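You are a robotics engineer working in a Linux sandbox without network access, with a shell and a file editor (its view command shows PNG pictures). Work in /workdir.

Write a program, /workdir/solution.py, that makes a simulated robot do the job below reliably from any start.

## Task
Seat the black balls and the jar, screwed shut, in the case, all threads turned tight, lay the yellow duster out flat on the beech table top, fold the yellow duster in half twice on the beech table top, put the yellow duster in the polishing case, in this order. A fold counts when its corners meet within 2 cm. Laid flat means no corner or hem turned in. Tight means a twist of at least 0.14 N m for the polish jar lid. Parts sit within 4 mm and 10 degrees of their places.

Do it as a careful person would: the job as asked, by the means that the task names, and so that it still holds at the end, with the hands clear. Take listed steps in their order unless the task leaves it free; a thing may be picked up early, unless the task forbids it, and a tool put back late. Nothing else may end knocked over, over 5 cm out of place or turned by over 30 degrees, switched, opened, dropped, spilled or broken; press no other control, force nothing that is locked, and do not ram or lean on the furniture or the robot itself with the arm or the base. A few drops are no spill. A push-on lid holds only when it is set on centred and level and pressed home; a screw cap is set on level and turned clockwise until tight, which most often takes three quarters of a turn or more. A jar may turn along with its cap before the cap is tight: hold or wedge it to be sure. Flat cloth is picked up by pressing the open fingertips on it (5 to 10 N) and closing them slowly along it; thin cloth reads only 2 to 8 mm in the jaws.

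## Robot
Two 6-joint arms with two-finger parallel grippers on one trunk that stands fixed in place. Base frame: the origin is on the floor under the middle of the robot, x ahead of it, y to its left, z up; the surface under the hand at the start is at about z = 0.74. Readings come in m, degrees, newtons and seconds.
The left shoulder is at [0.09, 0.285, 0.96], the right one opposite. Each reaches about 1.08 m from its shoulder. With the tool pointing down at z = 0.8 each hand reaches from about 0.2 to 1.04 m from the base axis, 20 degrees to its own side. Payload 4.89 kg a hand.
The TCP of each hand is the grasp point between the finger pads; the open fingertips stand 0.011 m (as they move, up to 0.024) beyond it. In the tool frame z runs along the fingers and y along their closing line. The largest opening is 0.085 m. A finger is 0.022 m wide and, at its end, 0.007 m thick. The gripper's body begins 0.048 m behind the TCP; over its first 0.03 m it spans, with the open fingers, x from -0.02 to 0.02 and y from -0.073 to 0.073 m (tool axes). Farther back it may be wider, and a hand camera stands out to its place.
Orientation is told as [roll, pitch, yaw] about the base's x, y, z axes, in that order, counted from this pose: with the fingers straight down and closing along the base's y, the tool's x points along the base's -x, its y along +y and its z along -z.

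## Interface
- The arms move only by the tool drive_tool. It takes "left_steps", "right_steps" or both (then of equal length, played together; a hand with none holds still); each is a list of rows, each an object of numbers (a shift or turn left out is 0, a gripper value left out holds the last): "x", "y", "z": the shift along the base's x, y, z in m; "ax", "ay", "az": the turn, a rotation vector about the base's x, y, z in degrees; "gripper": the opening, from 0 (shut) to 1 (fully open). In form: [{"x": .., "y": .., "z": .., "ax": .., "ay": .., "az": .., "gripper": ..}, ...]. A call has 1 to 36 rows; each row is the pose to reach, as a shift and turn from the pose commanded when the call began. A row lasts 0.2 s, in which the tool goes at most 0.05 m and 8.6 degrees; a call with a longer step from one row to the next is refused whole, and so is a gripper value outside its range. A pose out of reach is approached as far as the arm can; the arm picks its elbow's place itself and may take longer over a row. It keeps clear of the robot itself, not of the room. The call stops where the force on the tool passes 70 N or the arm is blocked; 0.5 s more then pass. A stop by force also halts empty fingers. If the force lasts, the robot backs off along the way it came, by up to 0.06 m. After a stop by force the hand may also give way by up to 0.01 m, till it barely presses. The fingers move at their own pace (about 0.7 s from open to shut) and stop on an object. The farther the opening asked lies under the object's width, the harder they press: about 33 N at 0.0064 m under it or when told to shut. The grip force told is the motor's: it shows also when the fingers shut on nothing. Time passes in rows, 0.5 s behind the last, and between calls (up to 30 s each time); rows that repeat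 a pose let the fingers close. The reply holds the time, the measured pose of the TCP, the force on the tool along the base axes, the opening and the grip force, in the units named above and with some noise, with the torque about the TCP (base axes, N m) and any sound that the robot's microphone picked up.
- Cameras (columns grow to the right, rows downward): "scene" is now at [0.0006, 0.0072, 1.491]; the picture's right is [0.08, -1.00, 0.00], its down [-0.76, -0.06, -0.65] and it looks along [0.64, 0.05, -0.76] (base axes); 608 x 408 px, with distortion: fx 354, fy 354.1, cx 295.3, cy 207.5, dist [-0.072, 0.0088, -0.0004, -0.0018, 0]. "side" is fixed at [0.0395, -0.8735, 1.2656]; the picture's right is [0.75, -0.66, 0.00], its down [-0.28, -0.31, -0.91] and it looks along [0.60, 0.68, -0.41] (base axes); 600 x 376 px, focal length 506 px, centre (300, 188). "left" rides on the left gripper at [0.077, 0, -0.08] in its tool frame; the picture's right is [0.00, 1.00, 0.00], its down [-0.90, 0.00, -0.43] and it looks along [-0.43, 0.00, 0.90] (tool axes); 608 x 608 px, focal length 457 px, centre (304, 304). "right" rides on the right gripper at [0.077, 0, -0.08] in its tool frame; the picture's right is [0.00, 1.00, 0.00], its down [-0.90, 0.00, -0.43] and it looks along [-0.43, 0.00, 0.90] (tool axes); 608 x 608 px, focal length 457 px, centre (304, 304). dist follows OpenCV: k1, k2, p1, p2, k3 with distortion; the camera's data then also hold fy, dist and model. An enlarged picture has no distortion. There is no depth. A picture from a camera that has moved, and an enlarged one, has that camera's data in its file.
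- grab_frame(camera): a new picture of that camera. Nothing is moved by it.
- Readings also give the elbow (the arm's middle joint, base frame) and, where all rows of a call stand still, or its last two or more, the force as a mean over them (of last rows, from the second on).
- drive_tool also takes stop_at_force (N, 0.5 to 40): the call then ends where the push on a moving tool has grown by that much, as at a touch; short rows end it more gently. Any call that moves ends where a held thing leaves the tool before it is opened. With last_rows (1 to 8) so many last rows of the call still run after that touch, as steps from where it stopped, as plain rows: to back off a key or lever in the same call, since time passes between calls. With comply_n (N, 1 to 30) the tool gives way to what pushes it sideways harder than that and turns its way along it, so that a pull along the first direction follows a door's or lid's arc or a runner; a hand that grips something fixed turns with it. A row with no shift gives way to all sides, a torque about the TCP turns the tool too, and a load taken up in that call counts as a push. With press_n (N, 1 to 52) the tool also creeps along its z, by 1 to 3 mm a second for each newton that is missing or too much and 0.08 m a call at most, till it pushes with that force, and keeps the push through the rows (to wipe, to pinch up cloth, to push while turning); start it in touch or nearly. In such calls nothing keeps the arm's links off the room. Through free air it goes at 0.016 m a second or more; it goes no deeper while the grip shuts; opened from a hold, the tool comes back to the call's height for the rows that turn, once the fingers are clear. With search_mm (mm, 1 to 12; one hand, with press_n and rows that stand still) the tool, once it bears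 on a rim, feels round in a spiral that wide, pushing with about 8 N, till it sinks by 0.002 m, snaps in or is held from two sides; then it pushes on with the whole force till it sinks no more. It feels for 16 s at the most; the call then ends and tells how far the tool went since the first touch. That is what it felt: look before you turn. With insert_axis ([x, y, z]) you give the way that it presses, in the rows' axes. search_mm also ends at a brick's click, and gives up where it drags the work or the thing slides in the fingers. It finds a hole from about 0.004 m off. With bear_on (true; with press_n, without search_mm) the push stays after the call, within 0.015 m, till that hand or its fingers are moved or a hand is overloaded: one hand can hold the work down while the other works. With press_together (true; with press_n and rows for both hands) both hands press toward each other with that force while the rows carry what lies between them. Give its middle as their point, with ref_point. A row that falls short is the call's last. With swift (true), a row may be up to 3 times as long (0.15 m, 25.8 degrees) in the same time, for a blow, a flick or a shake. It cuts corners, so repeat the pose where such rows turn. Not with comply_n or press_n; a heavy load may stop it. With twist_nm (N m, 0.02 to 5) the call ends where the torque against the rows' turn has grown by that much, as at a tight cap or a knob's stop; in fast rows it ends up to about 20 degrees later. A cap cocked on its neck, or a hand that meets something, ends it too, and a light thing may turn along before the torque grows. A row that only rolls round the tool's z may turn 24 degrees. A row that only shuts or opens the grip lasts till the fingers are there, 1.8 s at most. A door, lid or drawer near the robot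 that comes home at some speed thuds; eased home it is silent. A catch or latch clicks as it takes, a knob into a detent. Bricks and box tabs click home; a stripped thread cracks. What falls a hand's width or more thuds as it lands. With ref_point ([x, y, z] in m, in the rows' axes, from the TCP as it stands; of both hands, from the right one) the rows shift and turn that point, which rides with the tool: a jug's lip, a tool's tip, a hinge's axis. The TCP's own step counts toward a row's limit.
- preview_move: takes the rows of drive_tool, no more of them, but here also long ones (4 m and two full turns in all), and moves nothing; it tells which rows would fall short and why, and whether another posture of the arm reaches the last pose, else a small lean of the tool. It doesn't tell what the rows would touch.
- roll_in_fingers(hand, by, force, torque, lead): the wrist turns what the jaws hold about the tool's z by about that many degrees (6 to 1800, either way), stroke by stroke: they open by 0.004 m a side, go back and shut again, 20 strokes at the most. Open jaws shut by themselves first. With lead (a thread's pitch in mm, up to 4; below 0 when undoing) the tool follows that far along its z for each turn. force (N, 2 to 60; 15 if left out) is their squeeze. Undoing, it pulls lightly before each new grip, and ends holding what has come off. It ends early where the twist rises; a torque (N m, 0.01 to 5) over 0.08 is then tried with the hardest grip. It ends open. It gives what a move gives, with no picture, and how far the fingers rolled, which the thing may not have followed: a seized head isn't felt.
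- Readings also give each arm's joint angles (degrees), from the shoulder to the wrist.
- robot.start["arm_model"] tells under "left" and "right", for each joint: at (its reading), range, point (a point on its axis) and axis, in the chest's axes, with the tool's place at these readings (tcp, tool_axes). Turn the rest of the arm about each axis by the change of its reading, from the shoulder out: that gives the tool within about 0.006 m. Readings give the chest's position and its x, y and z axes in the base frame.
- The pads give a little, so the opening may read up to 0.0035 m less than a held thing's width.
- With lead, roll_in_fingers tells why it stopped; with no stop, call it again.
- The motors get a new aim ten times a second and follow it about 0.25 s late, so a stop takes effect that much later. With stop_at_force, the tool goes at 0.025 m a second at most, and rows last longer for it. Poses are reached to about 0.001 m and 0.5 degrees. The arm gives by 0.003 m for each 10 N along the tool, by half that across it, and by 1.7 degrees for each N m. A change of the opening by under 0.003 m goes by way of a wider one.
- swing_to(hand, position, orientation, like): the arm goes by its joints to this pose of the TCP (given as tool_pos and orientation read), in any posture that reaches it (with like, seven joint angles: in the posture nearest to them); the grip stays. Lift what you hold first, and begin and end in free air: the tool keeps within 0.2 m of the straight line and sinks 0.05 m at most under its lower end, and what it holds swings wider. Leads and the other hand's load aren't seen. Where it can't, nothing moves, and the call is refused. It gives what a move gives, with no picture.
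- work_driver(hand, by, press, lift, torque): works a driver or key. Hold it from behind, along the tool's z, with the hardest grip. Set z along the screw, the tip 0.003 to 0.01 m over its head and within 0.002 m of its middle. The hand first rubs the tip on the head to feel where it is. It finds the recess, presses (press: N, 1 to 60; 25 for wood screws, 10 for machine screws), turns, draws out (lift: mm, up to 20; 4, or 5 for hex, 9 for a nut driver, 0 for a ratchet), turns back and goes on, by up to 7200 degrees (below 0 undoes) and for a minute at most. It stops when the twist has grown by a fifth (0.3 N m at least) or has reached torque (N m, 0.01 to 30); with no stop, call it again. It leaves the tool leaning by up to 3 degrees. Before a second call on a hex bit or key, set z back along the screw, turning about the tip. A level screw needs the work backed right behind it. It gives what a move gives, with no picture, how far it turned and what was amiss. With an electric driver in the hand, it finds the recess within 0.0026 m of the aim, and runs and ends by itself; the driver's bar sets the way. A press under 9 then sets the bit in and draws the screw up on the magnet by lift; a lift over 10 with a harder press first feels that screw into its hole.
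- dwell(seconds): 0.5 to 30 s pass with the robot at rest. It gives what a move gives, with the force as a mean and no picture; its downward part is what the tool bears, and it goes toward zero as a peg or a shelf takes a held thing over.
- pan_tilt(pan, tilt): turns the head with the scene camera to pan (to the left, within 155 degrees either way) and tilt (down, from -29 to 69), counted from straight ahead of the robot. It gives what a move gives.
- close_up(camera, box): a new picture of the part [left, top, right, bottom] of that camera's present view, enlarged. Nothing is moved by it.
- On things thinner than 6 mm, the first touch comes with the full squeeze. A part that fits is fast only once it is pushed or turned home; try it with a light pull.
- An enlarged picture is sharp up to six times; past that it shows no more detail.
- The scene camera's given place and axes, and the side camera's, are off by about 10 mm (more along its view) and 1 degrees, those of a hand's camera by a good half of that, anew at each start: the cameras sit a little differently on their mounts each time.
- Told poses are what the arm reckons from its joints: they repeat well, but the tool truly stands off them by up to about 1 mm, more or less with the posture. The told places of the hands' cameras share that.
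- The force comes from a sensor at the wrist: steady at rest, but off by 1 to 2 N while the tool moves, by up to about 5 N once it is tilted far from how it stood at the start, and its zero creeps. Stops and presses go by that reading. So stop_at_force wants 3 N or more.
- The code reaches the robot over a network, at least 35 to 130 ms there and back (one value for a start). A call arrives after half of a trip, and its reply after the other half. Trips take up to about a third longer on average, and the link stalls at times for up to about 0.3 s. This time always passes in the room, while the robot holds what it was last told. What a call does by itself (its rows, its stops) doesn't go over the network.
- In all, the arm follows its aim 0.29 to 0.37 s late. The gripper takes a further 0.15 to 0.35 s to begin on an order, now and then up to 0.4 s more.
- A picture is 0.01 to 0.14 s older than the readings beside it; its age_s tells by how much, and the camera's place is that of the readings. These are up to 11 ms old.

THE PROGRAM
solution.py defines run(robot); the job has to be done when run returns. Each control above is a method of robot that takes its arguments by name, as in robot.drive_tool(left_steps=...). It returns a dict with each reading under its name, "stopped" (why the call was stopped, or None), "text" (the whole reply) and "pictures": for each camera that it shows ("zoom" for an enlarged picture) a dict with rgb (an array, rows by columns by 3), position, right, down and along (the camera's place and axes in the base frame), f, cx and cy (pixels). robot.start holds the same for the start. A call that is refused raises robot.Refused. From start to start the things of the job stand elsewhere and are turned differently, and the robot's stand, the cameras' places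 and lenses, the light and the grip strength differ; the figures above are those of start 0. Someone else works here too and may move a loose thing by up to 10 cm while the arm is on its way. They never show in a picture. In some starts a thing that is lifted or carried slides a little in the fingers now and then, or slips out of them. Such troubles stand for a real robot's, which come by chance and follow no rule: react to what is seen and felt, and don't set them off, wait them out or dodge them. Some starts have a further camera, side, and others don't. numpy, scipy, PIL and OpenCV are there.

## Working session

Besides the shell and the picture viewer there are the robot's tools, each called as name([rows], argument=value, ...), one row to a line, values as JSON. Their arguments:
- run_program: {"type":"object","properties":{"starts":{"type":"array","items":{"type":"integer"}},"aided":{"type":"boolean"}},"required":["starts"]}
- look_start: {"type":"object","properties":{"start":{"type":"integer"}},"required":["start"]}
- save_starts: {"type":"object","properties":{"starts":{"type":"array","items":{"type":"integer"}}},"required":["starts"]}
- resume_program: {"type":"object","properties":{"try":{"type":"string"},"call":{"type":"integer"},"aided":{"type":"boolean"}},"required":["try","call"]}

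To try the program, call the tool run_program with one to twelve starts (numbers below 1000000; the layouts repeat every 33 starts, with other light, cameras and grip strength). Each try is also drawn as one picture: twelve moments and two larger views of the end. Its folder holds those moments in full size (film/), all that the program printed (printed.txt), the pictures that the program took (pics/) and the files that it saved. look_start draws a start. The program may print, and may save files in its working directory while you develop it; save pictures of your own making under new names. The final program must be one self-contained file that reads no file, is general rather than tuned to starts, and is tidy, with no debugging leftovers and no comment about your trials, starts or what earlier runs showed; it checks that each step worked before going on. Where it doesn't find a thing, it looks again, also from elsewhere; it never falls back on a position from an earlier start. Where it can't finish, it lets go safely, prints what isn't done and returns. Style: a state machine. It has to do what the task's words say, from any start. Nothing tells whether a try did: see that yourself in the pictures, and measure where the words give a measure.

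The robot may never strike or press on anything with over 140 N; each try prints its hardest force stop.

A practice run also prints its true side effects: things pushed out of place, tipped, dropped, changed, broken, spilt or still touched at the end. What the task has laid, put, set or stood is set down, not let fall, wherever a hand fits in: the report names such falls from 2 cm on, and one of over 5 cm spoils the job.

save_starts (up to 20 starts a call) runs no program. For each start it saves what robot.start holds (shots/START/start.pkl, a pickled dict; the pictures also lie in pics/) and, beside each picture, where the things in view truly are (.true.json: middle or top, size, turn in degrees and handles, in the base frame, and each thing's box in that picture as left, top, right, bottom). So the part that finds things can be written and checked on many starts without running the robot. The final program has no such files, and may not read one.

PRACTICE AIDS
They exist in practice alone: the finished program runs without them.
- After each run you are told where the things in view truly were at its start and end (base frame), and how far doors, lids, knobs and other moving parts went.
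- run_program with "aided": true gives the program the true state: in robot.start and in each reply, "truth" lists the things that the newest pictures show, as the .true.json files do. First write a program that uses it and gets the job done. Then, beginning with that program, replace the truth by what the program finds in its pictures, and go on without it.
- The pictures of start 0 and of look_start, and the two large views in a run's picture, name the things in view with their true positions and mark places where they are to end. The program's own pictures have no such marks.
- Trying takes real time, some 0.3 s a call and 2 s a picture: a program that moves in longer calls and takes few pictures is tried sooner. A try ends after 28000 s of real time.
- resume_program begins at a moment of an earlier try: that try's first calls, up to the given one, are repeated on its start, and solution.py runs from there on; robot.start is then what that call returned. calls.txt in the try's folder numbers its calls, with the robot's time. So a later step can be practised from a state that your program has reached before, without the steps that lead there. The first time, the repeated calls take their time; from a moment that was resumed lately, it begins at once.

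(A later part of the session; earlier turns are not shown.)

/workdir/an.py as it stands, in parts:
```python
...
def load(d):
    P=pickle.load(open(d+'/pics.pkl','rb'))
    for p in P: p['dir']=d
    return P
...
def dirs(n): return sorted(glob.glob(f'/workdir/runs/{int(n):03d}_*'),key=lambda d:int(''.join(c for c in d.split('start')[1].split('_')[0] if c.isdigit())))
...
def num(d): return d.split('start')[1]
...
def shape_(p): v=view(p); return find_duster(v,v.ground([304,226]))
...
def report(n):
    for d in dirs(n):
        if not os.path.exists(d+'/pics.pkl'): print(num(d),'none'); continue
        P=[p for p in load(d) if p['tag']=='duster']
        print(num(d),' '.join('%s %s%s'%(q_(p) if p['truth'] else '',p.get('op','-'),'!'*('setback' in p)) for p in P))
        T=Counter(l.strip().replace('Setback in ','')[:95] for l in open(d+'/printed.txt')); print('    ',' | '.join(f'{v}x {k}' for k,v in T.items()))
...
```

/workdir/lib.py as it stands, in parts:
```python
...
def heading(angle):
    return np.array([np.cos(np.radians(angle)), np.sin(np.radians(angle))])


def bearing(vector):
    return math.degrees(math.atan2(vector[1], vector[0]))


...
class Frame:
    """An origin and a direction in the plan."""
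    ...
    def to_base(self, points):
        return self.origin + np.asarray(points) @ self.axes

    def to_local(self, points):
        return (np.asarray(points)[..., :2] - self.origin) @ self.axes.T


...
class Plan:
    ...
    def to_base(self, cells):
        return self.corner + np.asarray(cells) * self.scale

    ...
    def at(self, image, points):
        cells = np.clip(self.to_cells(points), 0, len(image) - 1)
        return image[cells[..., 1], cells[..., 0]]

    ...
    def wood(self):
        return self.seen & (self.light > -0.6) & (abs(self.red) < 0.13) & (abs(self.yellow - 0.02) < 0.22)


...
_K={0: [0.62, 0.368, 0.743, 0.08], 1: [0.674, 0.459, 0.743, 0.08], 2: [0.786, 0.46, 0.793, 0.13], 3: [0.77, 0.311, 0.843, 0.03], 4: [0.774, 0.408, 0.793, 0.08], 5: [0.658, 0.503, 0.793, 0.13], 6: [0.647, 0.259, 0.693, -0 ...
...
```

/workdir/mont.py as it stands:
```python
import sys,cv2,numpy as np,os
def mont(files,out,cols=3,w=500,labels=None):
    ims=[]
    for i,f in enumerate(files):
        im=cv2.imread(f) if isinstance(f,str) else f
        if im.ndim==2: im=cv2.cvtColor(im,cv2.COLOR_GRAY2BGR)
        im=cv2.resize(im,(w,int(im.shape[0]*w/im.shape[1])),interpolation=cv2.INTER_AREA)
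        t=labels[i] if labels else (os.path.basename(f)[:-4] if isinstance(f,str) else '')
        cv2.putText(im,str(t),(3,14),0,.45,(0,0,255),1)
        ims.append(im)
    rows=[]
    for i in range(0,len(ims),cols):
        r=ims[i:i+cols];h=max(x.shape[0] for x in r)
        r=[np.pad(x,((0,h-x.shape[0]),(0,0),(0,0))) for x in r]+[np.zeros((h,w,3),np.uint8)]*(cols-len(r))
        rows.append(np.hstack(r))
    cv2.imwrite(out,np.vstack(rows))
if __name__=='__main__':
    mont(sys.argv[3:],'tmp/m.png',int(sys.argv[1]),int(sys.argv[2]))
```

run_program(starts=[232,234,236,239,241,242,245,248,251,254,257,260], aided=true)

```text
start 232: the program ran to its end; ended at 813 s after 378 calls; force stops 0; side effects: none; picture: runs/067_start232/film.png
truly, at the start (base frame, m): polish jar middle [0.503, -0.173, 0.763], turned -91.0 degrees; black ball middle [0.511, -0.238, 0.751], turned -99.0 degrees; black ball middle [0.538, -0.333, 0.746], turned 11.0 degrees; polish jar lid middle [0.586, -0.031, 0.746], turned 66.0 degrees; yellow duster middle [0.674, 0.459, 0.762], its own corners [[0.671, 0.469, 0.741], [0.635, 0.357, 0.741], [0.63, 0.455, 0.789], [0.727, 0.56, 0.74]], 23% lying open; beech table top top [0.743, 0.08, 0.74], turned 90.0 degrees; polishing case top [0.679, -0.235, 0.745], turned -90.0 degrees; ball rest middle [0.507, -0.258, 0.744], turned -13.0 degrees; polishing case middle [0.713, -0.235, 0.75], turned -90.0 degrees
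truly, at the end (base frame, m): polish jar middle [0.806, -0.235, 0.767], turned -92.0 degrees; black ball middle [0.805, -0.306, 0.762], turned -105.0 degrees; black ball middle [0.806, -0.166, 0.762], turned 11.0 degrees; polish jar lid middle [0.806, -0.235, 0.788], turned -44.0 degrees; yellow duster middle [0.686, -0.23, 0.753], its own corners [[0.618, -0.164, 0.749], [0.624, -0.164, 0.747], [0.62, -0.166, 0.746], [0.63, -0.153, 0.747]], 25% lying open; beech table top top [0.743, 0.08, 0.74], turned 90.0 degrees; polishing case top [0.68, -0.235, 0.745], turned -90.0 degrees; ball rest middle [0.508, -0.258, 0.744], turned -13.0 degrees
truly, parts that move: light switch rocker turns from -7 (shut) to 7 (open) degrees: 7 at the start, 7 to 7 on the way, 7 at the end
Setback in seating the jar: the jar is not held as it should be
Setback in laying the duster flat: the fingers have no hold of the duster
The job is done.

start 234: the program ran to its end; ended at 720 s after 343 calls; force stops 0; side effects: none; picture: runs/067_start234/film.png
truly, at the start (base frame, m): polish jar middle [0.606, -0.454, 0.763], turned -111.0 degrees; black ball middle [0.71, -0.464, 0.746], turned 165.0 degrees; polish jar lid middle [0.723, -0.019, 0.746], turned -124.0 degrees; yellow duster middle [0.77, 0.311, 0.76], its own corners [[0.752, 0.31, 0.745], [0.776, 0.208, 0.742], [0.724, 0.309, 0.802], [0.814, 0.446, 0.743]], 19% lying open; beech table top top [0.843, 0.03, 0.74], turned 90.0 degrees; polishing case top [0.779, -0.285, 0.745], turned -90.0 degrees; ball rest middle [0.617, -0.368, 0.744], turned 0.0 degrees; polishing case middle [0.813, -0.285, 0.75], turned -90.0 degrees
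truly, at the end (base frame, m): polish jar middle [0.906, -0.286, 0.767], turned -92.0 degrees; black ball middle [0.905, -0.216, 0.762], turned 179.0 degrees; polish jar lid middle [0.906, -0.286, 0.788], turned 139.0 degrees; yellow duster middle [0.783, -0.285, 0.75], its own corners [[0.708, -0.225, 0.748], [0.7, -0.223, 0.746], [0.698, -0.225, 0.746], [0.706, -0.229, 0.747]], 24% lying open; beech table top top [0.843, 0.03, 0.74], turned 90.0 degrees; polishing case top [0.779, -0.285, 0.745], turned -90.0 degrees; ball rest middle [0.617, -0.368, 0.744], turned 0.0 degrees
truly, parts that move: light switch rocker turns from -7 (shut) to 7 (open) degrees: 7 at the start, 7 to 7 on the way, 7 at the end
Setback in seating the jar: the jar is no longer where it was seen
Setback in seating the jar: stopped in row 8 (right hand): the held thing left the tool; the commanded pose is now the measured one
The job is done.

start 236: the program ran to its end; ended at 687 s after 322 calls; force stops 0; side effects: none; picture: runs/067_start236/film.png
truly, at the start (base frame, m): polish jar middle [0.555, -0.135, 0.763], turned -41.0 degrees; black ball middle [0.523, -0.209, 0.746], turned 161.0 degrees; black ball middle [0.672, -0.328, 0.746], turned 93.0 degrees; polish jar lid middle [0.56, 0.071, 0.746], turned -54.0 degrees; yellow duster middle [0.658, 0.503, 0.754], its own corners [[0.678, 0.506, 0.741], [0.683, 0.415, 0.741], [0.608, 0.519, 0.754], [0.66, 0.635, 0.741]], 22% lying open; beech table top top [0.793, 0.13, 0.74], turned 90.0 degrees; polishing case top [0.729, -0.185, 0.745], turned -90.0 degrees; ball rest middle [0.567, -0.268, 0.744], turned 0.0 degrees; polishing case middle [0.763, -0.185, 0.75], turned -90.0 degrees
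truly, at the end (base frame, m): polish jar middle [0.856, -0.185, 0.767], turned -32.0 degrees; black ball middle [0.856, -0.255, 0.762], turned 162.0 degrees; black ball middle [0.856, -0.115, 0.762], turned 94.0 degrees; polish jar lid middle [0.856, -0.185, 0.788], turned -151.0 degrees; yellow duster middle [0.731, -0.183, 0.751], its own corners [[0.661, -0.118, 0.752], [0.662, -0.119, 0.751], [0.663, -0.111, 0.746], [0.658, -0.112, 0.746]], 24% lying open; beech table top top [0.793, 0.13, 0.74], turned 90.0 degrees; polishing case top [0.73, -0.185, 0.745], turned -90.0 degrees; ball rest middle [0.567, -0.268, 0.744], turned 0.0 degrees
truly, parts that move: light switch rocker turns from -7 (shut) to 7 (open) degrees: 7 at the start, 7 to 7 on the way, 7 at the end
The job is done.

start 239: the program ran to its end; ended at 1214 s after 537 calls; force stops 0; side effects: none; picture: runs/067_start239/film.png
truly, at the start (base frame, m): polish jar middle [0.677, -0.093, 0.763], turned -7.0 degrees; black ball middle [0.662, -0.535, 0.746], turned -171.0 degrees; black ball middle [0.652, 0.005, 0.746], turned -167.0 degrees; polish jar lid middle [0.631, -0.274, 0.746], turned -70.0 degrees; yellow duster middle [0.831, 0.384, 0.757], its own corners [[0.848, 0.395, 0.74], [0.814, 0.295, 0.741], [0.789, 0.41, 0.747], [0.83, 0.508, 0.741]], 21% lying open; beech table top top [0.843, 0.03, 0.74], turned 90.0 degrees; polishing case top [0.779, -0.285, 0.745], turned -90.0 degrees; ball rest middle [0.617, -0.368, 0.744], turned 0.0 degrees; polishing case middle [0.813, -0.285, 0.75], turned -90.0 degrees
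truly, at the end (base frame, m): polish jar middle [0.907, -0.287, 0.767], turned -32.0 degrees; black ball middle [0.907, -0.217, 0.762], turned -94.0 degrees; polish jar lid middle [0.907, -0.287, 0.788], turned -149.0 degrees; yellow duster middle [0.787, -0.283, 0.755], its own corners [[0.702, -0.233, 0.748], [0.71, -0.234, 0.747], [0.702, -0.229, 0.746], [0.718, -0.225, 0.748]], 21% lying open; beech table top top [0.843, 0.03, 0.74], turned 90.0 degrees; polishing case top [0.781, -0.287, 0.745], turned -90.0 degrees; ball rest middle [0.617, -0.368, 0.744], turned 0.0 degrees
truly, parts that move: light switch rocker turns from -7 (shut) to 7 (open) degrees: 7 at the start, 7 to 7 on the way, 7 at the end
Setback in laying the duster flat: the fingers have no hold of the duster
Setback in laying the duster flat: the fingers have no hold of the duster
The job is done.

start 241: the program ran to its end; ended at 763 s after 347 calls; force stops 0; side effects: none; picture: runs/067_start241/film.png
truly, at the start (base frame, m): polish jar middle [0.475, -0.491, 0.763], turned -69.0 degrees; black ball middle [0.233, -0.771, 0.746], turned -24.0 degrees; polish jar lid middle [0.335, -0.531, 0.746], turned -160.0 degrees; yellow duster middle [0.912, -0.26, 0.757], its own corners [[0.917, -0.239, 0.741], [0.84, -0.313, 0.741], [0.987, -0.338, 0.741], [0.978, -0.172, 0.741]], 29% lying open; beech table top top [0.688, -0.504, 0.74], turned 45.0 degrees; polishing case top [0.42, -0.682, 0.745], turned -135.0 degrees; ball rest middle [0.247, -0.626, 0.744], turned -45.0 degrees; polishing case middle [0.444, -0.706, 0.75], turned -135.0 degrees
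truly, at the end (base frame, m): polish jar middle [0.511, -0.771, 0.767], turned -76.0 degrees; black ball middle [0.462, -0.821, 0.762], turned -43.0 degrees; polish jar lid middle [0.511, -0.771, 0.788], turned 110.0 degrees; yellow duster middle [0.421, -0.685, 0.752], its own corners [[0.421, -0.59, 0.749], [0.424, -0.584, 0.746], [0.425, -0.586, 0.747], [0.42, -0.592, 0.748]], 23% lying open; beech table top top [0.688, -0.504, 0.74], turned 45.0 degrees; polishing case top [0.421, -0.683, 0.745], turned -134.0 degrees; polishing case middle [0.445, -0.707, 0.75], turned -134.0 degrees; ball rest middle [0.247, -0.626, 0.744], turned -45.0 degrees
truly, parts that move: light switch rocker turns from -7 (shut) to 7 (open) degrees: 7 at the start, 7 to 7 on the way, 7 at the end
The job is done.

start 242: the program ran to its end; ended at 587 s after 301 calls; force stops 3, the hardest at 82 N; side effects: none; picture: runs/067_start242/film.png
truly, at the start (base frame, m): polish jar middle [0.616, -0.112, 0.763], turned -168.0 degrees; black ball middle [0.707, -0.429, 0.746], turned 105.0 degrees; black ball middle [0.528, -0.492, 0.746], turned 84.0 degrees; polish jar lid middle [0.506, -0.157, 0.746], turned 79.0 degrees; yellow duster middle [0.645, 0.368, 0.762], its own corners [[0.639, 0.385, 0.741], [0.628, 0.271, 0.741], [0.617, 0.367, 0.775], [0.66, 0.478, 0.741]], 20% lying open; beech table top top [0.743, 0.03, 0.74], turned 90.0 degrees; polishing case top [0.679, -0.285, 0.745], turned -90.0 degrees; polishing case middle [0.713, -0.285, 0.75], turned -90.0 degrees; ball rest middle [0.517, -0.368, 0.744], turned 0.0 degrees
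truly, at the end (base frame, m): polish jar middle [0.805, -0.285, 0.767], turned 148.0 degrees; black ball middle [0.806, -0.216, 0.762], turned 104.0 degrees; black ball middle [0.805, -0.356, 0.762], turned 113.0 degrees; polish jar lid middle [0.805, -0.285, 0.788], turned -17.0 degrees; yellow duster middle [0.639, 0.506, 0.741], its own corners [[0.569, 0.652, 0.739], [0.574, 0.362, 0.742], [0.571, 0.358, 0.741], [0.569, 0.653, 0.731]], 52% lying open; beech table top top [0.743, 0.03, 0.74], turned 90.0 degrees; polishing case top [0.679, -0.285, 0.745], turned -90.0 degrees; ball rest middle [0.517, -0.368, 0.744], turned 0.0 degrees
Setback in the second fold: stopped in row 12 (left hand): the force on the tool passed its limit at 78 N (the readings are from after the stop); the commanded pose is now the measured one
Setback in the second fold: stopped in row 12 (left hand): the force on the tool passed its limit at 82 N (the readings are from after the stop); the commanded pose is now the measured one
Setback in the second fold: stopped in row 12 (left hand): the force on the tool passed its limit at 81 N (the readings are from after the stop); the commanded pose is now the measured one
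Not done: looking at the duster and what follows it.

start 245: the program ran to its end; ended at 674 s after 302 calls; force stops 0; side effects: none; picture: runs/067_start245/film.png
truly, at the start (base frame, m): polish jar middle [0.676, -0.032, 0.763], turned 173.0 degrees; black ball middle [0.582, -0.372, 0.746], turned -37.0 degrees; black ball middle [0.593, 0.063, 0.746], turned -40.0 degrees; polish jar lid middle [0.617, -0.213, 0.746], turned -128.0 degrees; yellow duster middle [0.801, 0.355, 0.761], its own corners [[0.795, 0.372, 0.74], [0.768, 0.273, 0.741], [0.869, 0.313, 0.754], [0.856, 0.473, 0.741]], 24% lying open; beech table top top [0.843, 0.08, 0.74], turned 90.0 degrees; polishing case top [0.779, -0.235, 0.745], turned -90.0 degrees; ball rest middle [0.617, -0.318, 0.744], turned 0.0 degrees; polishing case middle [0.813, -0.235, 0.75], turned -90.0 degrees
truly, at the end (base frame, m): polish jar middle [0.906, -0.234, 0.767], turned 149.0 degrees; black ball middle [0.906, -0.164, 0.762], turned -61.0 degrees; polish jar lid middle [0.906, -0.234, 0.788], turned 159.0 degrees; yellow duster middle [0.786, -0.231, 0.752], its own corners [[0.709, -0.173, 0.752], [0.708, -0.177, 0.748], [0.703, -0.178, 0.746], [0.707, -0.178, 0.746]], 23% lying open; beech table top top [0.843, 0.08, 0.74], turned 90.0 degrees; polishing case top [0.78, -0.235, 0.745], turned -90.0 degrees; ball rest middle [0.617, -0.318, 0.744], turned 0.0 degrees
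truly, parts that move: light switch rocker turns from -7 (shut) to 7 (open) degrees: 7 at the start, 7 to 7 on the way, 7 at the end
The job is done.

start 248: the program ran to its end; ended at 665 s after 329 calls; force stops 3, the hardest at 89 N; side effects: none; picture: runs/067_start248/film.png
truly, at the start (base frame, m): polish jar middle [0.479, -0.107, 0.763], turned -27.0 degrees; black ball middle [0.58, -0.449, 0.746], turned 155.0 degrees; polish jar lid middle [0.433, -0.193, 0.746], turned -94.0 degrees; yellow duster middle [0.576, 0.387, 0.759], its own corners [[0.575, 0.402, 0.741], [0.506, 0.304, 0.741], [0.671, 0.346, 0.741], [0.618, 0.497, 0.741]], 28% lying open; beech table top top [0.643, 0.03, 0.74], turned 90.0 degrees; polishing case top [0.579, -0.285, 0.745], turned -90.0 degrees; polishing case middle [0.613, -0.285, 0.75], turned -90.0 degrees; ball rest middle [0.417, -0.368, 0.744], turned 0.0 degrees
truly, at the end (base frame, m): polish jar middle [0.705, -0.286, 0.767], turned -32.0 degrees; black ball middle [0.705, -0.216, 0.762], turned 171.0 degrees; polish jar lid middle [0.705, -0.286, 0.788], turned 174.0 degrees; yellow duster middle [0.538, 0.504, 0.741], its own corners [[0.467, 0.356, 0.741], [0.469, 0.649, 0.733], [0.471, 0.652, 0.733], [0.469, 0.362, 0.742]], 52% lying open; beech table top top [0.643, 0.03, 0.74], turned 90.0 degrees; polishing case top [0.579, -0.286, 0.745], turned -90.0 degrees; ball rest middle [0.417, -0.368, 0.744], turned 0.0 degrees; polishing case middle [0.613, -0.286, 0.75], turned -90.0 degrees; light switch rocker middle [0.933, 0.5, 1.143], turned to 7.0 degrees (shut -7.0, open 7.0)
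truly, parts that move: light switch rocker turns from -7 (shut) to 7 (open) degrees: 7 at the start, 7 to 7 on the way, 7 at the end
Setback in seating the jar: stopped in row 8 (right hand): the held thing left the tool; the commanded pose is now the measured one
Setback in the second fold: stopped in row 12 (left hand): the force on the tool passed its limit at 87 N (the readings are from after the stop); the commanded pose is now the measured one
Setback in the second fold: stopped in row 12 (left hand): the force on the tool passed its limit at 89 N (the readings are from after the stop); the commanded pose is now the measured one
Setback in the second fold: stopped in row 12 (left hand): the force on the tool passed its limit at 89 N (the readings are from after the stop); the commanded pose is now the measured one
Not done: looking at the duster and what follows it.

start 251: the program ran to its end; ended at 620 s after 298 calls; force stops 0; side effects: none; picture: runs/067_start251/film.png
truly, at the start (base frame, m): polish jar middle [0.673, -0.099, 0.763], turned -171.0 degrees; black ball middle [0.765, -0.329, 0.746], turned 27.0 degrees; black ball middle [0.718, 0.086, 0.746], turned -131.0 degrees; polish jar lid middle [0.673, -0.18, 0.746], turned -36.0 degrees; yellow duster middle [0.851, 0.407, 0.759], its own corners [[0.865, 0.403, 0.741], [0.836, 0.302, 0.746], [0.847, 0.419, 0.797], [0.901, 0.54, 0.741]], 24% lying open; beech table top top [0.893, 0.13, 0.74], turned 90.0 degrees; polishing case top [0.829, -0.185, 0.745], turned -90.0 degrees; ball rest middle [0.667, -0.268, 0.744], turned 0.0 degrees; polishing case middle [0.863, -0.185, 0.75], turned -90.0 degrees
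truly, at the end (base frame, m): polish jar middle [0.955, -0.186, 0.767], turned 148.0 degrees; black ball middle [0.955, -0.116, 0.762], turned 100.0 degrees; black ball middle [0.955, -0.256, 0.762], turned -169.0 degrees; polish jar lid middle [0.955, -0.186, 0.788], turned -158.0 degrees; yellow duster middle [0.829, -0.188, 0.749], its own corners [[0.76, -0.125, 0.755], [0.756, -0.13, 0.748], [0.747, -0.127, 0.746], [0.752, -0.125, 0.746]], 26% lying open; beech table top top [0.893, 0.13, 0.74], turned 90.0 degrees; polishing case top [0.829, -0.185, 0.745], turned -90.0 degrees; ball rest middle [0.667, -0.268, 0.744], turned 0.0 degrees
truly, parts that move: light switch rocker turns from -7 (shut) to 7 (open) degrees: 7 at the start, 7 to 7 on the way, 7 at the end
The job is done.

start 254: the program ran to its end; ended at 625 s after 309 calls; force stops 0; side effects: none; picture: runs/067_start254/film.png
truly, at the start (base frame, m): polish jar middle [0.604, 0.068, 0.763], turned 24.0 degrees; black ball middle [0.507, -0.155, 0.746], turned 55.0 degrees; black ball middle [0.542, -0.125, 0.746], turned 145.0 degrees; polish jar lid middle [0.719, -0.307, 0.746], turned 140.0 degrees; yellow duster middle [0.611, 0.491, 0.758], its own corners [[0.615, 0.516, 0.741], [0.593, 0.4, 0.741], [0.579, 0.526, 0.755], [0.651, 0.606, 0.741]], 19% lying open; beech table top top [0.743, 0.18, 0.74], turned 90.0 degrees; polishing case top [0.679, -0.135, 0.745], turned -90.0 degrees; ball rest middle [0.517, -0.218, 0.744], turned 0.0 degrees; polishing case middle [0.713, -0.135, 0.75], turned -90.0 degrees
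truly, at the end (base frame, m): polish jar middle [0.806, -0.135, 0.767], turned -32.0 degrees; black ball middle [0.806, -0.205, 0.762], turned -35.0 degrees; black ball middle [0.806, -0.064, 0.762], turned 130.0 degrees; polish jar lid middle [0.806, -0.135, 0.788], turned 68.0 degrees; yellow duster middle [0.675, -0.142, 0.752], its own corners [[0.588, -0.09, 0.746], [0.606, -0.093, 0.755], [0.595, -0.092, 0.751], [0.587, -0.093, 0.746]], 24% lying open; beech table top top [0.743, 0.18, 0.74], turned 90.0 degrees; polishing case top [0.68, -0.135, 0.745], turned -90.0 degrees; ball rest middle [0.517, -0.218, 0.744], turned 0.0 degrees
truly, parts that move: light switch rocker turns from -7 (shut) to 7 (open) degrees: 7 at the start, 7 to 7 on the way, 7 at the end
The job is done.

start 257: the program ran to its end; ended at 639 s after 298 calls; force stops 0; side effects: none; picture: runs/067_start257/film.png
truly, at the start (base frame, m): polish jar middle [0.562, -0.114, 0.763], turned -179.0 degrees; black ball middle [0.636, -0.343, 0.746], turned 87.0 degrees; black ball middle [0.584, -0.167, 0.746], turned -10.0 degrees; polish jar lid middle [0.607, 0.08, 0.746], turned -68.0 degrees; yellow duster middle [0.657, 0.451, 0.758], its own corners [[0.66, 0.436, 0.741], [0.65, 0.331, 0.752], [0.625, 0.46, 0.775], [0.712, 0.568, 0.741]], 25% lying open; beech table top top [0.793, 0.13, 0.74], turned 90.0 degrees; polishing case top [0.729, -0.185, 0.745], turned -90.0 degrees; ball rest middle [0.567, -0.268, 0.744], turned 0.0 degrees; polishing case middle [0.763, -0.185, 0.75], turned -90.0 degrees
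truly, at the end (base frame, m): polish jar middle [0.856, -0.185, 0.767], turned 148.0 degrees; black ball middle [0.856, -0.115, 0.762], turned 86.0 degrees; black ball middle [0.855, -0.254, 0.762], turned 21.0 degrees; polish jar lid middle [0.856, -0.185, 0.788], turned -174.0 degrees; yellow duster middle [0.735, -0.178, 0.752], its own corners [[0.659, -0.12, 0.751], [0.655, -0.123, 0.748], [0.65, -0.121, 0.746], [0.654, -0.124, 0.746]], 23% lying open; beech table top top [0.793, 0.13, 0.74], turned 90.0 degrees; polishing case top [0.73, -0.185, 0.745], turned -90.0 degrees; ball rest middle [0.567, -0.268, 0.744], turned 0.0 degrees
truly, parts that move: light switch rocker turns from -7 (shut) to 7 (open) degrees: 7 at the start, 7 to 7 on the way, 7 at the end
The job is done.

start 260: the program ran to its end; ended at 1164 s after 515 calls; force stops 0; side effects: none; picture: runs/067_start260/film.png
truly, at the start (base frame, m): polish jar middle [0.65, 0.024, 0.763], turned -147.0 degrees; black ball middle [0.48, -0.029, 0.746], turned -75.0 degrees; black ball middle [0.623, -0.382, 0.746], turned -123.0 degrees; polish jar lid middle [0.531, -0.026, 0.746], turned 89.0 degrees; yellow duster middle [0.717, 0.453, 0.757], its own corners [[0.729, 0.463, 0.741], [0.724, 0.352, 0.743], [0.713, 0.409, 0.773], [0.761, 0.597, 0.741]], 27% lying open; beech table top top [0.743, 0.13, 0.74], turned 90.0 degrees; polishing case top [0.679, -0.185, 0.745], turned -90.0 degrees; ball rest middle [0.517, -0.268, 0.744], turned 0.0 degrees; polishing case middle [0.713, -0.185, 0.75], turned -90.0 degrees
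truly, at the end (base frame, m): polish jar middle [0.806, -0.185, 0.767], turned -152.0 degrees; black ball middle [0.806, -0.115, 0.762], turned -111.0 degrees; polish jar lid middle [0.806, -0.185, 0.788], turned -16.0 degrees; yellow duster middle [0.689, -0.176, 0.753], its own corners [[0.613, -0.121, 0.752], [0.611, -0.12, 0.751], [0.612, -0.113, 0.749], [0.613, -0.115, 0.746]], 23% lying open; beech table top top [0.743, 0.13, 0.74], turned 90.0 degrees; polishing case top [0.68, -0.185, 0.745], turned -90.0 degrees; ball rest middle [0.517, -0.268, 0.744], turned 0.0 degrees
truly, parts that move: light switch rocker turns from -7 (shut) to 7 (open) degrees: 7 at the start, 7 to 7 on the way, 7 at the end
Setback in laying the duster flat: the fingers have no hold of the duster
The job is done.
```

```bash
cd /workdir; python3 - <<'E'
from an import *
report(67)
E
for s in 242 248; do n=$(grep -n "op fold2" runs/067_start$s/log.txt | head -1 | cut -d: -f1); sed -n "$((n-3)),$((n+12))p" runs/067_start$s/log.txt | cut -c1-330; done; for s in 236 254; do n=$(grep -n "op fold2" runs/067_start$s/log.txt | head -1 | cut -d: -f1); sed -n "$((n)),$((n+6))p" runs/067_start$s/log.txt | cut -c1-330; done
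```

```text
232 107 pair 149 slide 146 pair 137 slide 118 pair 151 pair! 135 pair 275 smooth 286 fold1 22 slide 21 fold2 19 sweep 19 slide 20 stow 16 -
     1x seating the jar: the jar is not held as it should be | 1x laying the duster flat: the fingers have no hold of the duster | 1x The job is done.
234 105 slide 96 pair 83 slide 140 pair 180 pair 288 fold1 5 slide 7 fold2 9 slide 9 stow 10 -
     1x seating the jar: the jar is no longer where it was seen | 1x seating the jar: stopped in row 8 (right hand): the held thing left the tool; the commanded pos | 1x The job is done.
236 91 pair 103 slide 99 pair 286 smooth 289 fold1 4 slide 13 fold2 12 slide 12 stow 9 -
     1x The job is done.
239 106 pair 103 slide 97 pair 179 pair 283 slide 183 pair 272 tug 289 fold1 11 slide 23 fold2 15 sweep 16 sweep 69 single! 6 single 60 slide 60 pair! 55 pair 82 slide 92 pair 235 pair 288 fold1 9 slide 10 fold2 11 slide 11 stow 18 -
     2x laying the duster flat: the fingers have no hold of the duster | 1x The job is done.
241 91 slide 94 pair 144 slide 137 pair 233 slide 230 slide 217 pair 267 tug 285 fold1 8 slide 8 fold2 7 sweep 6 slide 7 stow 9 -
     1x The job is done.
242 95 pair 91 slide 73 pair 146 pair 281 smooth 286 fold1 5 slide 7 fold2! 8 fold2! 9 fold2!
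     1x the second fold: stopped in row 12 (left hand): the force on the tool passed its limit at 78 N  | 1x the second fold: stopped in row 12 (left hand): the force on the tool passed its limit at 82 N  | 1x the second fold: stopped in row 12 (left hand): the force on the tool passed its limit at 81 N  | 1x Not done: looking at the duster and what follows it.
245 103 slide 32 slide 60 pair 139 slide 141 pair 288 fold1 16 slide 24 fold2 8 slide 8 stow 10 -
     1x The job is done.
248 104 slide 100 slide 117 pair 211 slide 196 pair 275 tug 285 tug 292 fold1 7 slide 6 fold2! 6 fold2! 6 fold2!
     1x seating the jar: stopped in row 8 (right hand): the held thing left the tool; the commanded pos | 1x the second fold: stopped in row 12 (left hand): the force on the tool passed its limit at 87 N  | 2x the second fold: stopped in row 12 (left hand): the force on the tool passed its limit at 89 N  | 1x Not done: looking at the duster and what follows it.
251 105 slide 105 pair 91 slide 107 pair 286 fold1 6 slide 14 fold2 11 slide 11 stow 16 -
     1x The job is done.
254 97 pair 66 slide 105 pair 268 smooth 279 tug 285 fold1 4 slide 8 fold2 18 slide 18 stow 21 -
     1x The job is done.
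257 106 pair 161 slide 168 pair 280 tug 287 fold1 3 slide 11 fold2 9 slide 9 stow 10 -
     1x The job is done.
260 65 pair 207 slide 202 pair 275 smooth 276 tug 279 tug 282 tug 282 pair 288 fold1 44 single 151 slide 143 pair! 138 pair 171 slide 149 pair 127 slide 140 pair 267 smooth 279 tug 284 fold1 5 slide 7 fold2 13 slide 13 stow 9 -
     1x laying the duster flat: the fingers have no hold of the duster | 1x The job is done.
#267 t525.8 NOTE folds 1 cover 0.4912
#267 t525.8 NOTE sides [0.1442, 0.1495, 0.2851, 0.2908] dent 0.0053 step 0.0000
#267 t525.8 STATE FOLD_TWICE
#267 t525.8 NOTE op fold2 picks [[0.6421, 0.3566], [0.6434, 0.6446]]
#268 t530.4   . drive_tool {'left_steps': 12, 'right_steps': 12} l [0.597, 0.676, 0.8595] [-0.1, -0.3, -69.8] w 0.0568 g 0.0000 F [0.4, -1.3, -2.6] Tz -0.1100 r [0.521, -0.5524, 1.04] [-32.3, 0.3, -0.3] w 0.0573 g 0.1000 F [0.1, -0.6, -0.8] Tz 0.0000 
#269 t532.7   . drive_tool {'left_steps': 8} l [0.598, 0.6755, 0.7366] [-0.3, -0.6, -70.1] w 0.0568 g 0.2000 F [0.1, -1.7, -3.1] Tz -0.0500 
#270 t535.9   . drive_tool {'left_steps': 12} l [0.5975, 0.6336, 0.7468] [-0.1, -0.3, -69.4] w 0.0625 g 1.0000 F [2.7, -0.3, -8.2] Tz 0.0100 stops so far: 1, the hardest at 78 N|stopped in row 12 (left hand): the force on the tool passed its limit at 78 N (the readings are from after the stop); the commanded pose is now the meas
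#270 t535.9 NOTE setback stopped in row 12 (left hand): the force on the tool passed its limit at 78 N (the readings are from after the stop); the commanded pose is now the measured one
#271 t537.1   . drive_tool {'left_steps': 3} l [0.5963, 0.632, 0.7511] [-0.6, -0.7, -69.9] w 0.0785 g 0.0000 F [0.1, -1.4, -3.3] Tz -0.0700 stops so far: 1, the hardest at 78 N
#272 t538.8   . drive_tool {'left_steps': 5} l [0.5964, 0.6319, 0.84] [-0.5, -0.6, -69.8] w 0.0785 g 0.0000 F [0.0, -1.6, -3.0] Tz -0.0600 stops so far: 1, the hardest at 78 N
#272 t538.8 STATE INSPECT
#273 t541.9   . drive_tool {'left_steps': 12, 'right_steps': 12} l [0.6655, 0.5096, 1.1645] [21.3, -11.3, -4.4] w 0.0853 g 0.0000 F [-0.3, -1.0, -0.5] Tz -0.0100 r [0.5207, -0.5526, 1.0399] [-32.3, -0.2, 0.1] w 0.0853 g 0.0000 F [0.0, 0.1, -0.6] Tz 0.0100 stops so far: 1, the hardest at 78 N
#274 t542.9   . dwell {'seconds': 0.5} stops so far: 1, the hardest at 78 N
#275 t542.9   . grab_frame {'camera': 'left'} pic 48
#276 t544.4   . drive_tool {'left_steps': 3, 'right_steps': 3} l [0.6643, 0.5106, 1.1645] [21.2, -11.3, -4.5] w 0.0853 g 0.3000 F [0.4, -1.1, -0.5] Tz -0.0400 r [0.5209, -0.5524, 1.0401] [-32.3, -0.2, 0.1] w 0.0853 g 0.1000 F [-0.1, 0.0, -0.4] Tz 0.0000 stops so far: 1, the hardest at 78 N
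#277 t545.4   . dwell {'seconds': 0.5} stops so far: 1, the hardest at 78 N
#295 t602.5 NOTE folds 1 cover 0.4945
#295 t602.5 NOTE sides [0.1454, 0.1474, 0.2889, 0.2905] dent 0.0036 step 0.0000
#295 t602.5 STATE FOLD_TWICE
#295 t602.5 NOTE op fold2 picks [[0.5394, 0.3552], [0.5431, 0.6449]]
#296 t607.2   . drive_tool {'left_steps': 12, 'right_steps': 12} l [0.4968, 0.676, 0.8601] [-1.1, -1.0, -70.1] w 0.0571 g 0.1000 F [1.2, -1.1, 1.2] Tz -0.1700 r [0.5234, -0.5445, 1.0401] [-31.5, -0.1, 0.3] w 0.0571 g 0.1000 F [0.0, -0.5, 0.0] Tz -0.0200 
#297 t609.5   . drive_tool {'left_steps': 8} l [0.4981, 0.6769, 0.7365] [-0.6, -0.9, -70.1] w 0.0571 g 0.1000 F [1.2, -0.6, 1.1] Tz -0.1600 
#298 t612.7   . drive_tool {'left_steps': 12} l [0.4965, 0.6334, 0.7476] [-0.5, -0.8, -69.3] w 0.0643 g 0.1000 F [3.7, -0.8, -2.1] Tz -0.1600 stops so far: 1, the hardest at 87 N|stopped in row 12 (left hand): the force on the tool passed its limit at 87 N (the readings are from after the stop); the commanded pose is now the mea
#298 t612.7 NOTE setback stopped in row 12 (left hand): the force on the tool passed its limit at 87 N (the readings are from after the stop); the commanded pose is now the measured one
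#299 t614.0   . drive_tool {'left_steps': 3} l [0.4958, 0.6313, 0.752] [-0.7, -1.2, -69.5] w 0.0804 g 0.1000 F [0.7, -0.2, 0.9] Tz -0.1200 stops so far: 1, the hardest at 87 N
#300 t615.8   . drive_tool {'left_steps': 5} l [0.4958, 0.631, 0.8398] [-0.7, -1.2, -69.4] w 0.0804 g 0.0000 F [0.9, -1.0, 0.3] Tz -0.1400 stops so far: 1, the hardest at 87 N
#300 t615.8 STATE INSPECT
#301 t618.9   . drive_tool {'left_steps': 12, 'right_steps': 12} l [0.5631, 0.5104, 1.1647] [25.1, -10.9, -5.2] w 0.0852 g 0.0000 F [-0.4, 0.2, -0.8] Tz 0.0000 r [0.5234, -0.5436, 1.04] [-31.5, -0.1, 0.3] w 0.0852 g 0.0000 F [0.5, 0.0, 0.0] Tz 0.0100 stops so far: 1, the hardest at 87 N
#302 t620.0   . dwell {'seconds': 0.5} stops so far: 1, the hardest at 87 N
#303 t620.0   . grab_frame {'camera': 'left'} pic 55
#304 t621.6   . drive_tool {'left_steps': 3, 'right_steps': 3} l [0.5629, 0.5108, 1.1644] [25.6, -10.9, -5.5] w 0.0852 g 0.0000 F [-0.1, 0.4, -0.6] Tz 0.0100 r [0.5235, -0.5439, 1.0397] [-31.0, -0.0, -0.2] w 0.0852 g 0.1000 F [0.2, 0.0, 0.1] Tz 0.0100 stops so far: 1, the hardest at 87 N
#305 t622.7   . dwell {'seconds': 0.5} stops so far: 1, the hardest at 87 N
#273 t569.0 NOTE op fold2 picks [[0.6941, 0.4601], [0.6939, 0.7441]]
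#274 t573.9   . drive_tool {'left_steps': 12, 'right_steps': 12} l [0.6483, 0.7803, 0.8607] [0.3, 0.5, -69.6] w 0.0572 g 0.0000 F [2.1, 2.6, -4.0] Tz -0.3700 r [0.5246, -0.5438, 1.0402] [-31.3, 0.0, 0.2] w 0.0568 g 0.0000 F [-0.7, 0.2, 0.3] Tz -0.0200 
#275 t576.2   . drive_tool {'left_steps': 8} l [0.6479, 0.7806, 0.7365] [-0.3, -0.2, -70.1] w 0.0572 g 0.2000 F [1.8, 3.2, -3.9] Tz -0.3200 
#276 t579.4   . drive_tool {'left_steps': 12} l [0.6479, 0.7408, 0.7746] [0.5, 0.2, -70.2] w 0.0572 g 0.1000 F [2.5, 2.3, -4.1] Tz -0.4200 
#277 t582.6   . drive_tool {'left_steps': 12} l [0.6474, 0.7547, 0.7507] [0.5, 0.2, -70.3] w 0.0024 g 8.3000 F [2.7, 2.2, -3.6] Tz -0.4500 
#277 t582.6 NOTE widths 0.0024
#278 t589.3   . drive_tool {'left_steps': 29} l [0.6509, 0.4689, 0.7643] [-0.2, 0.2, 52.1] w 0.0024 g 8.5000 F [-1.3, 3.4, 3.5] Tz -0.1300 
#254 t508.6 NOTE op fold2 picks [[0.6413, 0.5128], [0.6402, 0.7947]]
#255 t513.2   . drive_tool {'left_steps': 12, 'right_steps': 12} l [0.5936, 0.8325, 0.8592] [0.6, 0.7, -70.5] w 0.0572 g 0.1000 F [0.2, -2.6, 2.7] Tz -0.0600 r [0.5274, -0.5294, 1.0398] [-29.6, 0.5, -0.4] w 0.0572 g 0.1000 F [0.3, -0.6, -0.4] Tz 0.0100 
#256 t515.5   . drive_tool {'left_steps': 8} l [0.5946, 0.8325, 0.7376] [0.1, -0.3, -69.7] w 0.0572 g 0.0000 F [0.2, -2.0, 2.7] Tz -0.0500 
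#257 t518.5   . drive_tool {'left_steps': 12} l [0.5936, 0.7933, 0.7745] [0.2, 0.4, -69.8] w 0.0572 g 0.1000 F [1.0, -2.2, 1.9] Tz -0.1700 
#258 t521.7   . drive_tool {'left_steps': 12} l [0.5939, 0.8065, 0.7512] [0.2, 0.5, -70.3] w 0.0020 g 37.2000 F [0.9, -2.2, 5.5] Tz -0.0800 
#258 t521.7 NOTE widths 0.0020
#259 t528.3   . drive_tool {'left_steps': 29} l [0.5975, 0.5221, 0.763] [0.4, -0.1, 52.5] w 0.0020 g 37.3000 F [0.6, 1.3, -0.1] Tz 0.0700 
```

View /workdir/runs/067_start242/film.png

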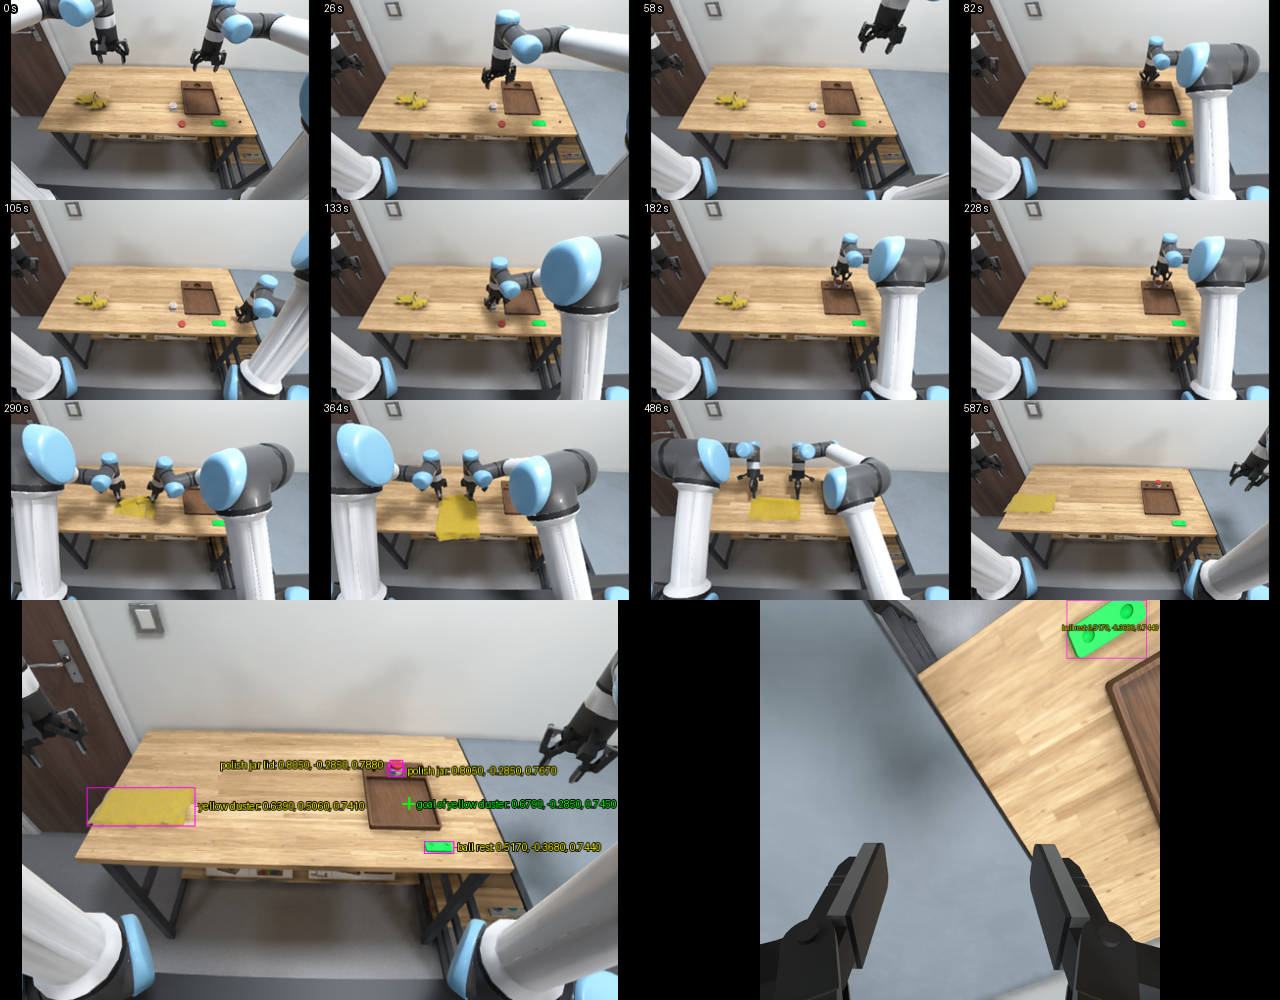

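```bash
cd /workdir && cat > tmp/i3.py <<'E'
from an import *
import lib
print([t for t in load(dirs(67)[0])[0]['truth'] if 'table' in t['name']])
for n in (58,67):
  for d in dirs(n):
    S=pickle.load(open(d+'/snaps.pkl','rb')); s=S[max(S)]; L=int(num(d))%33; k=lib._K[L]; T=Frame(k[2:],-45*(L==10))
    t=Frame(*s['table']); h=np.array(s['half'])
    e=[T.to_local(t.to_base(q))[i] for q,i in (((-.1,h[1]),1),((-.1,-h[1]),1),((-h[0],.2),0),((h[0],0),0))]
    out=[]
    for p in load(d):
        if p.get('op')=='fold2':
            sh=shape_(p); pl=sh.plan; inner,outer=p['picks']; way=heading(T.angle+90*round((bearing(outer-inner)-T.angle)/90))
            F=Frame(outer,bearing(way)); r=[]
            for side in (-.1,.1):
                xs=np.arange(-.06,.02,.001); g=np.array([[pl.at(pl.wood(),F.to_base([[x,side+dy] for x in xs]))] for dy in np.arange(-.01,.011,.004)])[:,0]
                x=xs[0]+np.median(g.sum(1))*.001-.0005
                r.append(round(1000*abs((F.to_base([x,side])-T.origin)@way),1))
            out.append(r)
    print(num(d),L,np.round(np.array(e)*1000,1),round(t.angle-T.angle,2),out)
E
python3 - < tmp/i3.py
```

```text
[{'name': 'beech table top', 'top': [0.743, 0.08, 0.74], 'size': [1.19, 0.574], 'yaw': 90.0}]
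198 0 [ 595. -595. -290.  288.] 0.0 [[np.float64(599.2), np.float64(600.2)]]
200 2 [ 593. -593. -288.  290.] 0.0 [[np.float64(596.4), np.float64(598.4)], [np.float64(598.1), np.float64(599.1)]]
202 4 [ 595. -595. -288.  290.] -0.0 [[np.float64(598.2), np.float64(600.2)]]
205 7 [ 593. -597. -290.  288.] -0.0 [[np.float64(598.0), np.float64(600.0)]]
208 10 [ 594.6 -597.5 -289.2  286.3] 0.0 [[np.float64(292.2), np.float64(292.2)]]
211 13 [ 595. -595. -288.  290.] -0.0 [[np.float64(599.8), np.float64(599.8)]]
214 16 [ 593. -597. -290.  292.] -0.0 [[np.float64(598.9), np.float64(598.9)]]
217 19 [ 593. -601. -290.  288.] 0.0 [[np.float64(597.7), np.float64(600.7)]]
220 22 [ 595. -591. -288.  290.] 0.0 [[np.float64(598.0), np.float64(597.0)], [np.float64(598.7), np.float64(597.7)]]
223 25 [ 599. -595. -288.  290.] 0.0 [[np.float64(600.2), np.float64(599.7)]]
226 28 [ 597. -597. -290.  288.] 0.0 [[np.float64(599.9), np.float64(599.9)], [np.float64(600.1), np.float64(600.6)]]
229 31 [ 597. -593. -290.  288.] -0.0 [[np.float64(599.0), np.float64(600.0)]]
232 1 [ 595. -595. -290.  284.] -0.0 [[np.float64(598.6), np.float64(599.6)]]
234 3 [ 599.1 -595.4 -292.8  288.6] 0.38 [[np.float64(600.7), np.float64(600.7)]]
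236 5 [ 597. -601. -288.  290.] -0.0 [[np.float64(599.6), np.float64(600.6)]]
239 8 [ 597. -593. -290.  288.] 0.0 [[np.float64(599.6), np.float64(599.6)], [np.float64(599.9), np.float64(598.9)]]
241 10 [ 594.6 -594.6 -289.2  289.2] 0.0 [[np.float64(291.6), np.float64(291.6)]]
242 11 [ 593. -597. -290.  288.] -0.0 [[np.float64(597.1), np.float64(599.1)], [np.float64(596.9), np.float64(599.9)], [np.float64(597.2), np.float64(600.2)]]
245 14 [ 595. -595. -290.  288.] -0.0 [[np.float64(600.1), np.float64(601.1)]]
248 17 [ 593. -597. -290.  288.] -0.0 [[np.float64(598.4), np.float64(600.4)], [np.float64(598.4), np.float64(599.4)], [np.float64(597.1), np.float64(599.1)]]
251 20 [ 597. -597. -288.  290.] 0.0 [[np.float64(600.7), np.float64(599.7)]]
254 23 [ 599. -599. -290.  288.] 0.0 [[np.float64(601.2), np.float64(601.2)]]
257 26 [ 597. -597. -288.  290.] 0.0 [[np.float64(600.0), np.float64(601.0)]]
260 29 [ 597. -597. -290.  288.] 0.0 [[np.float64(599.6), np.float64(598.6)]]
```

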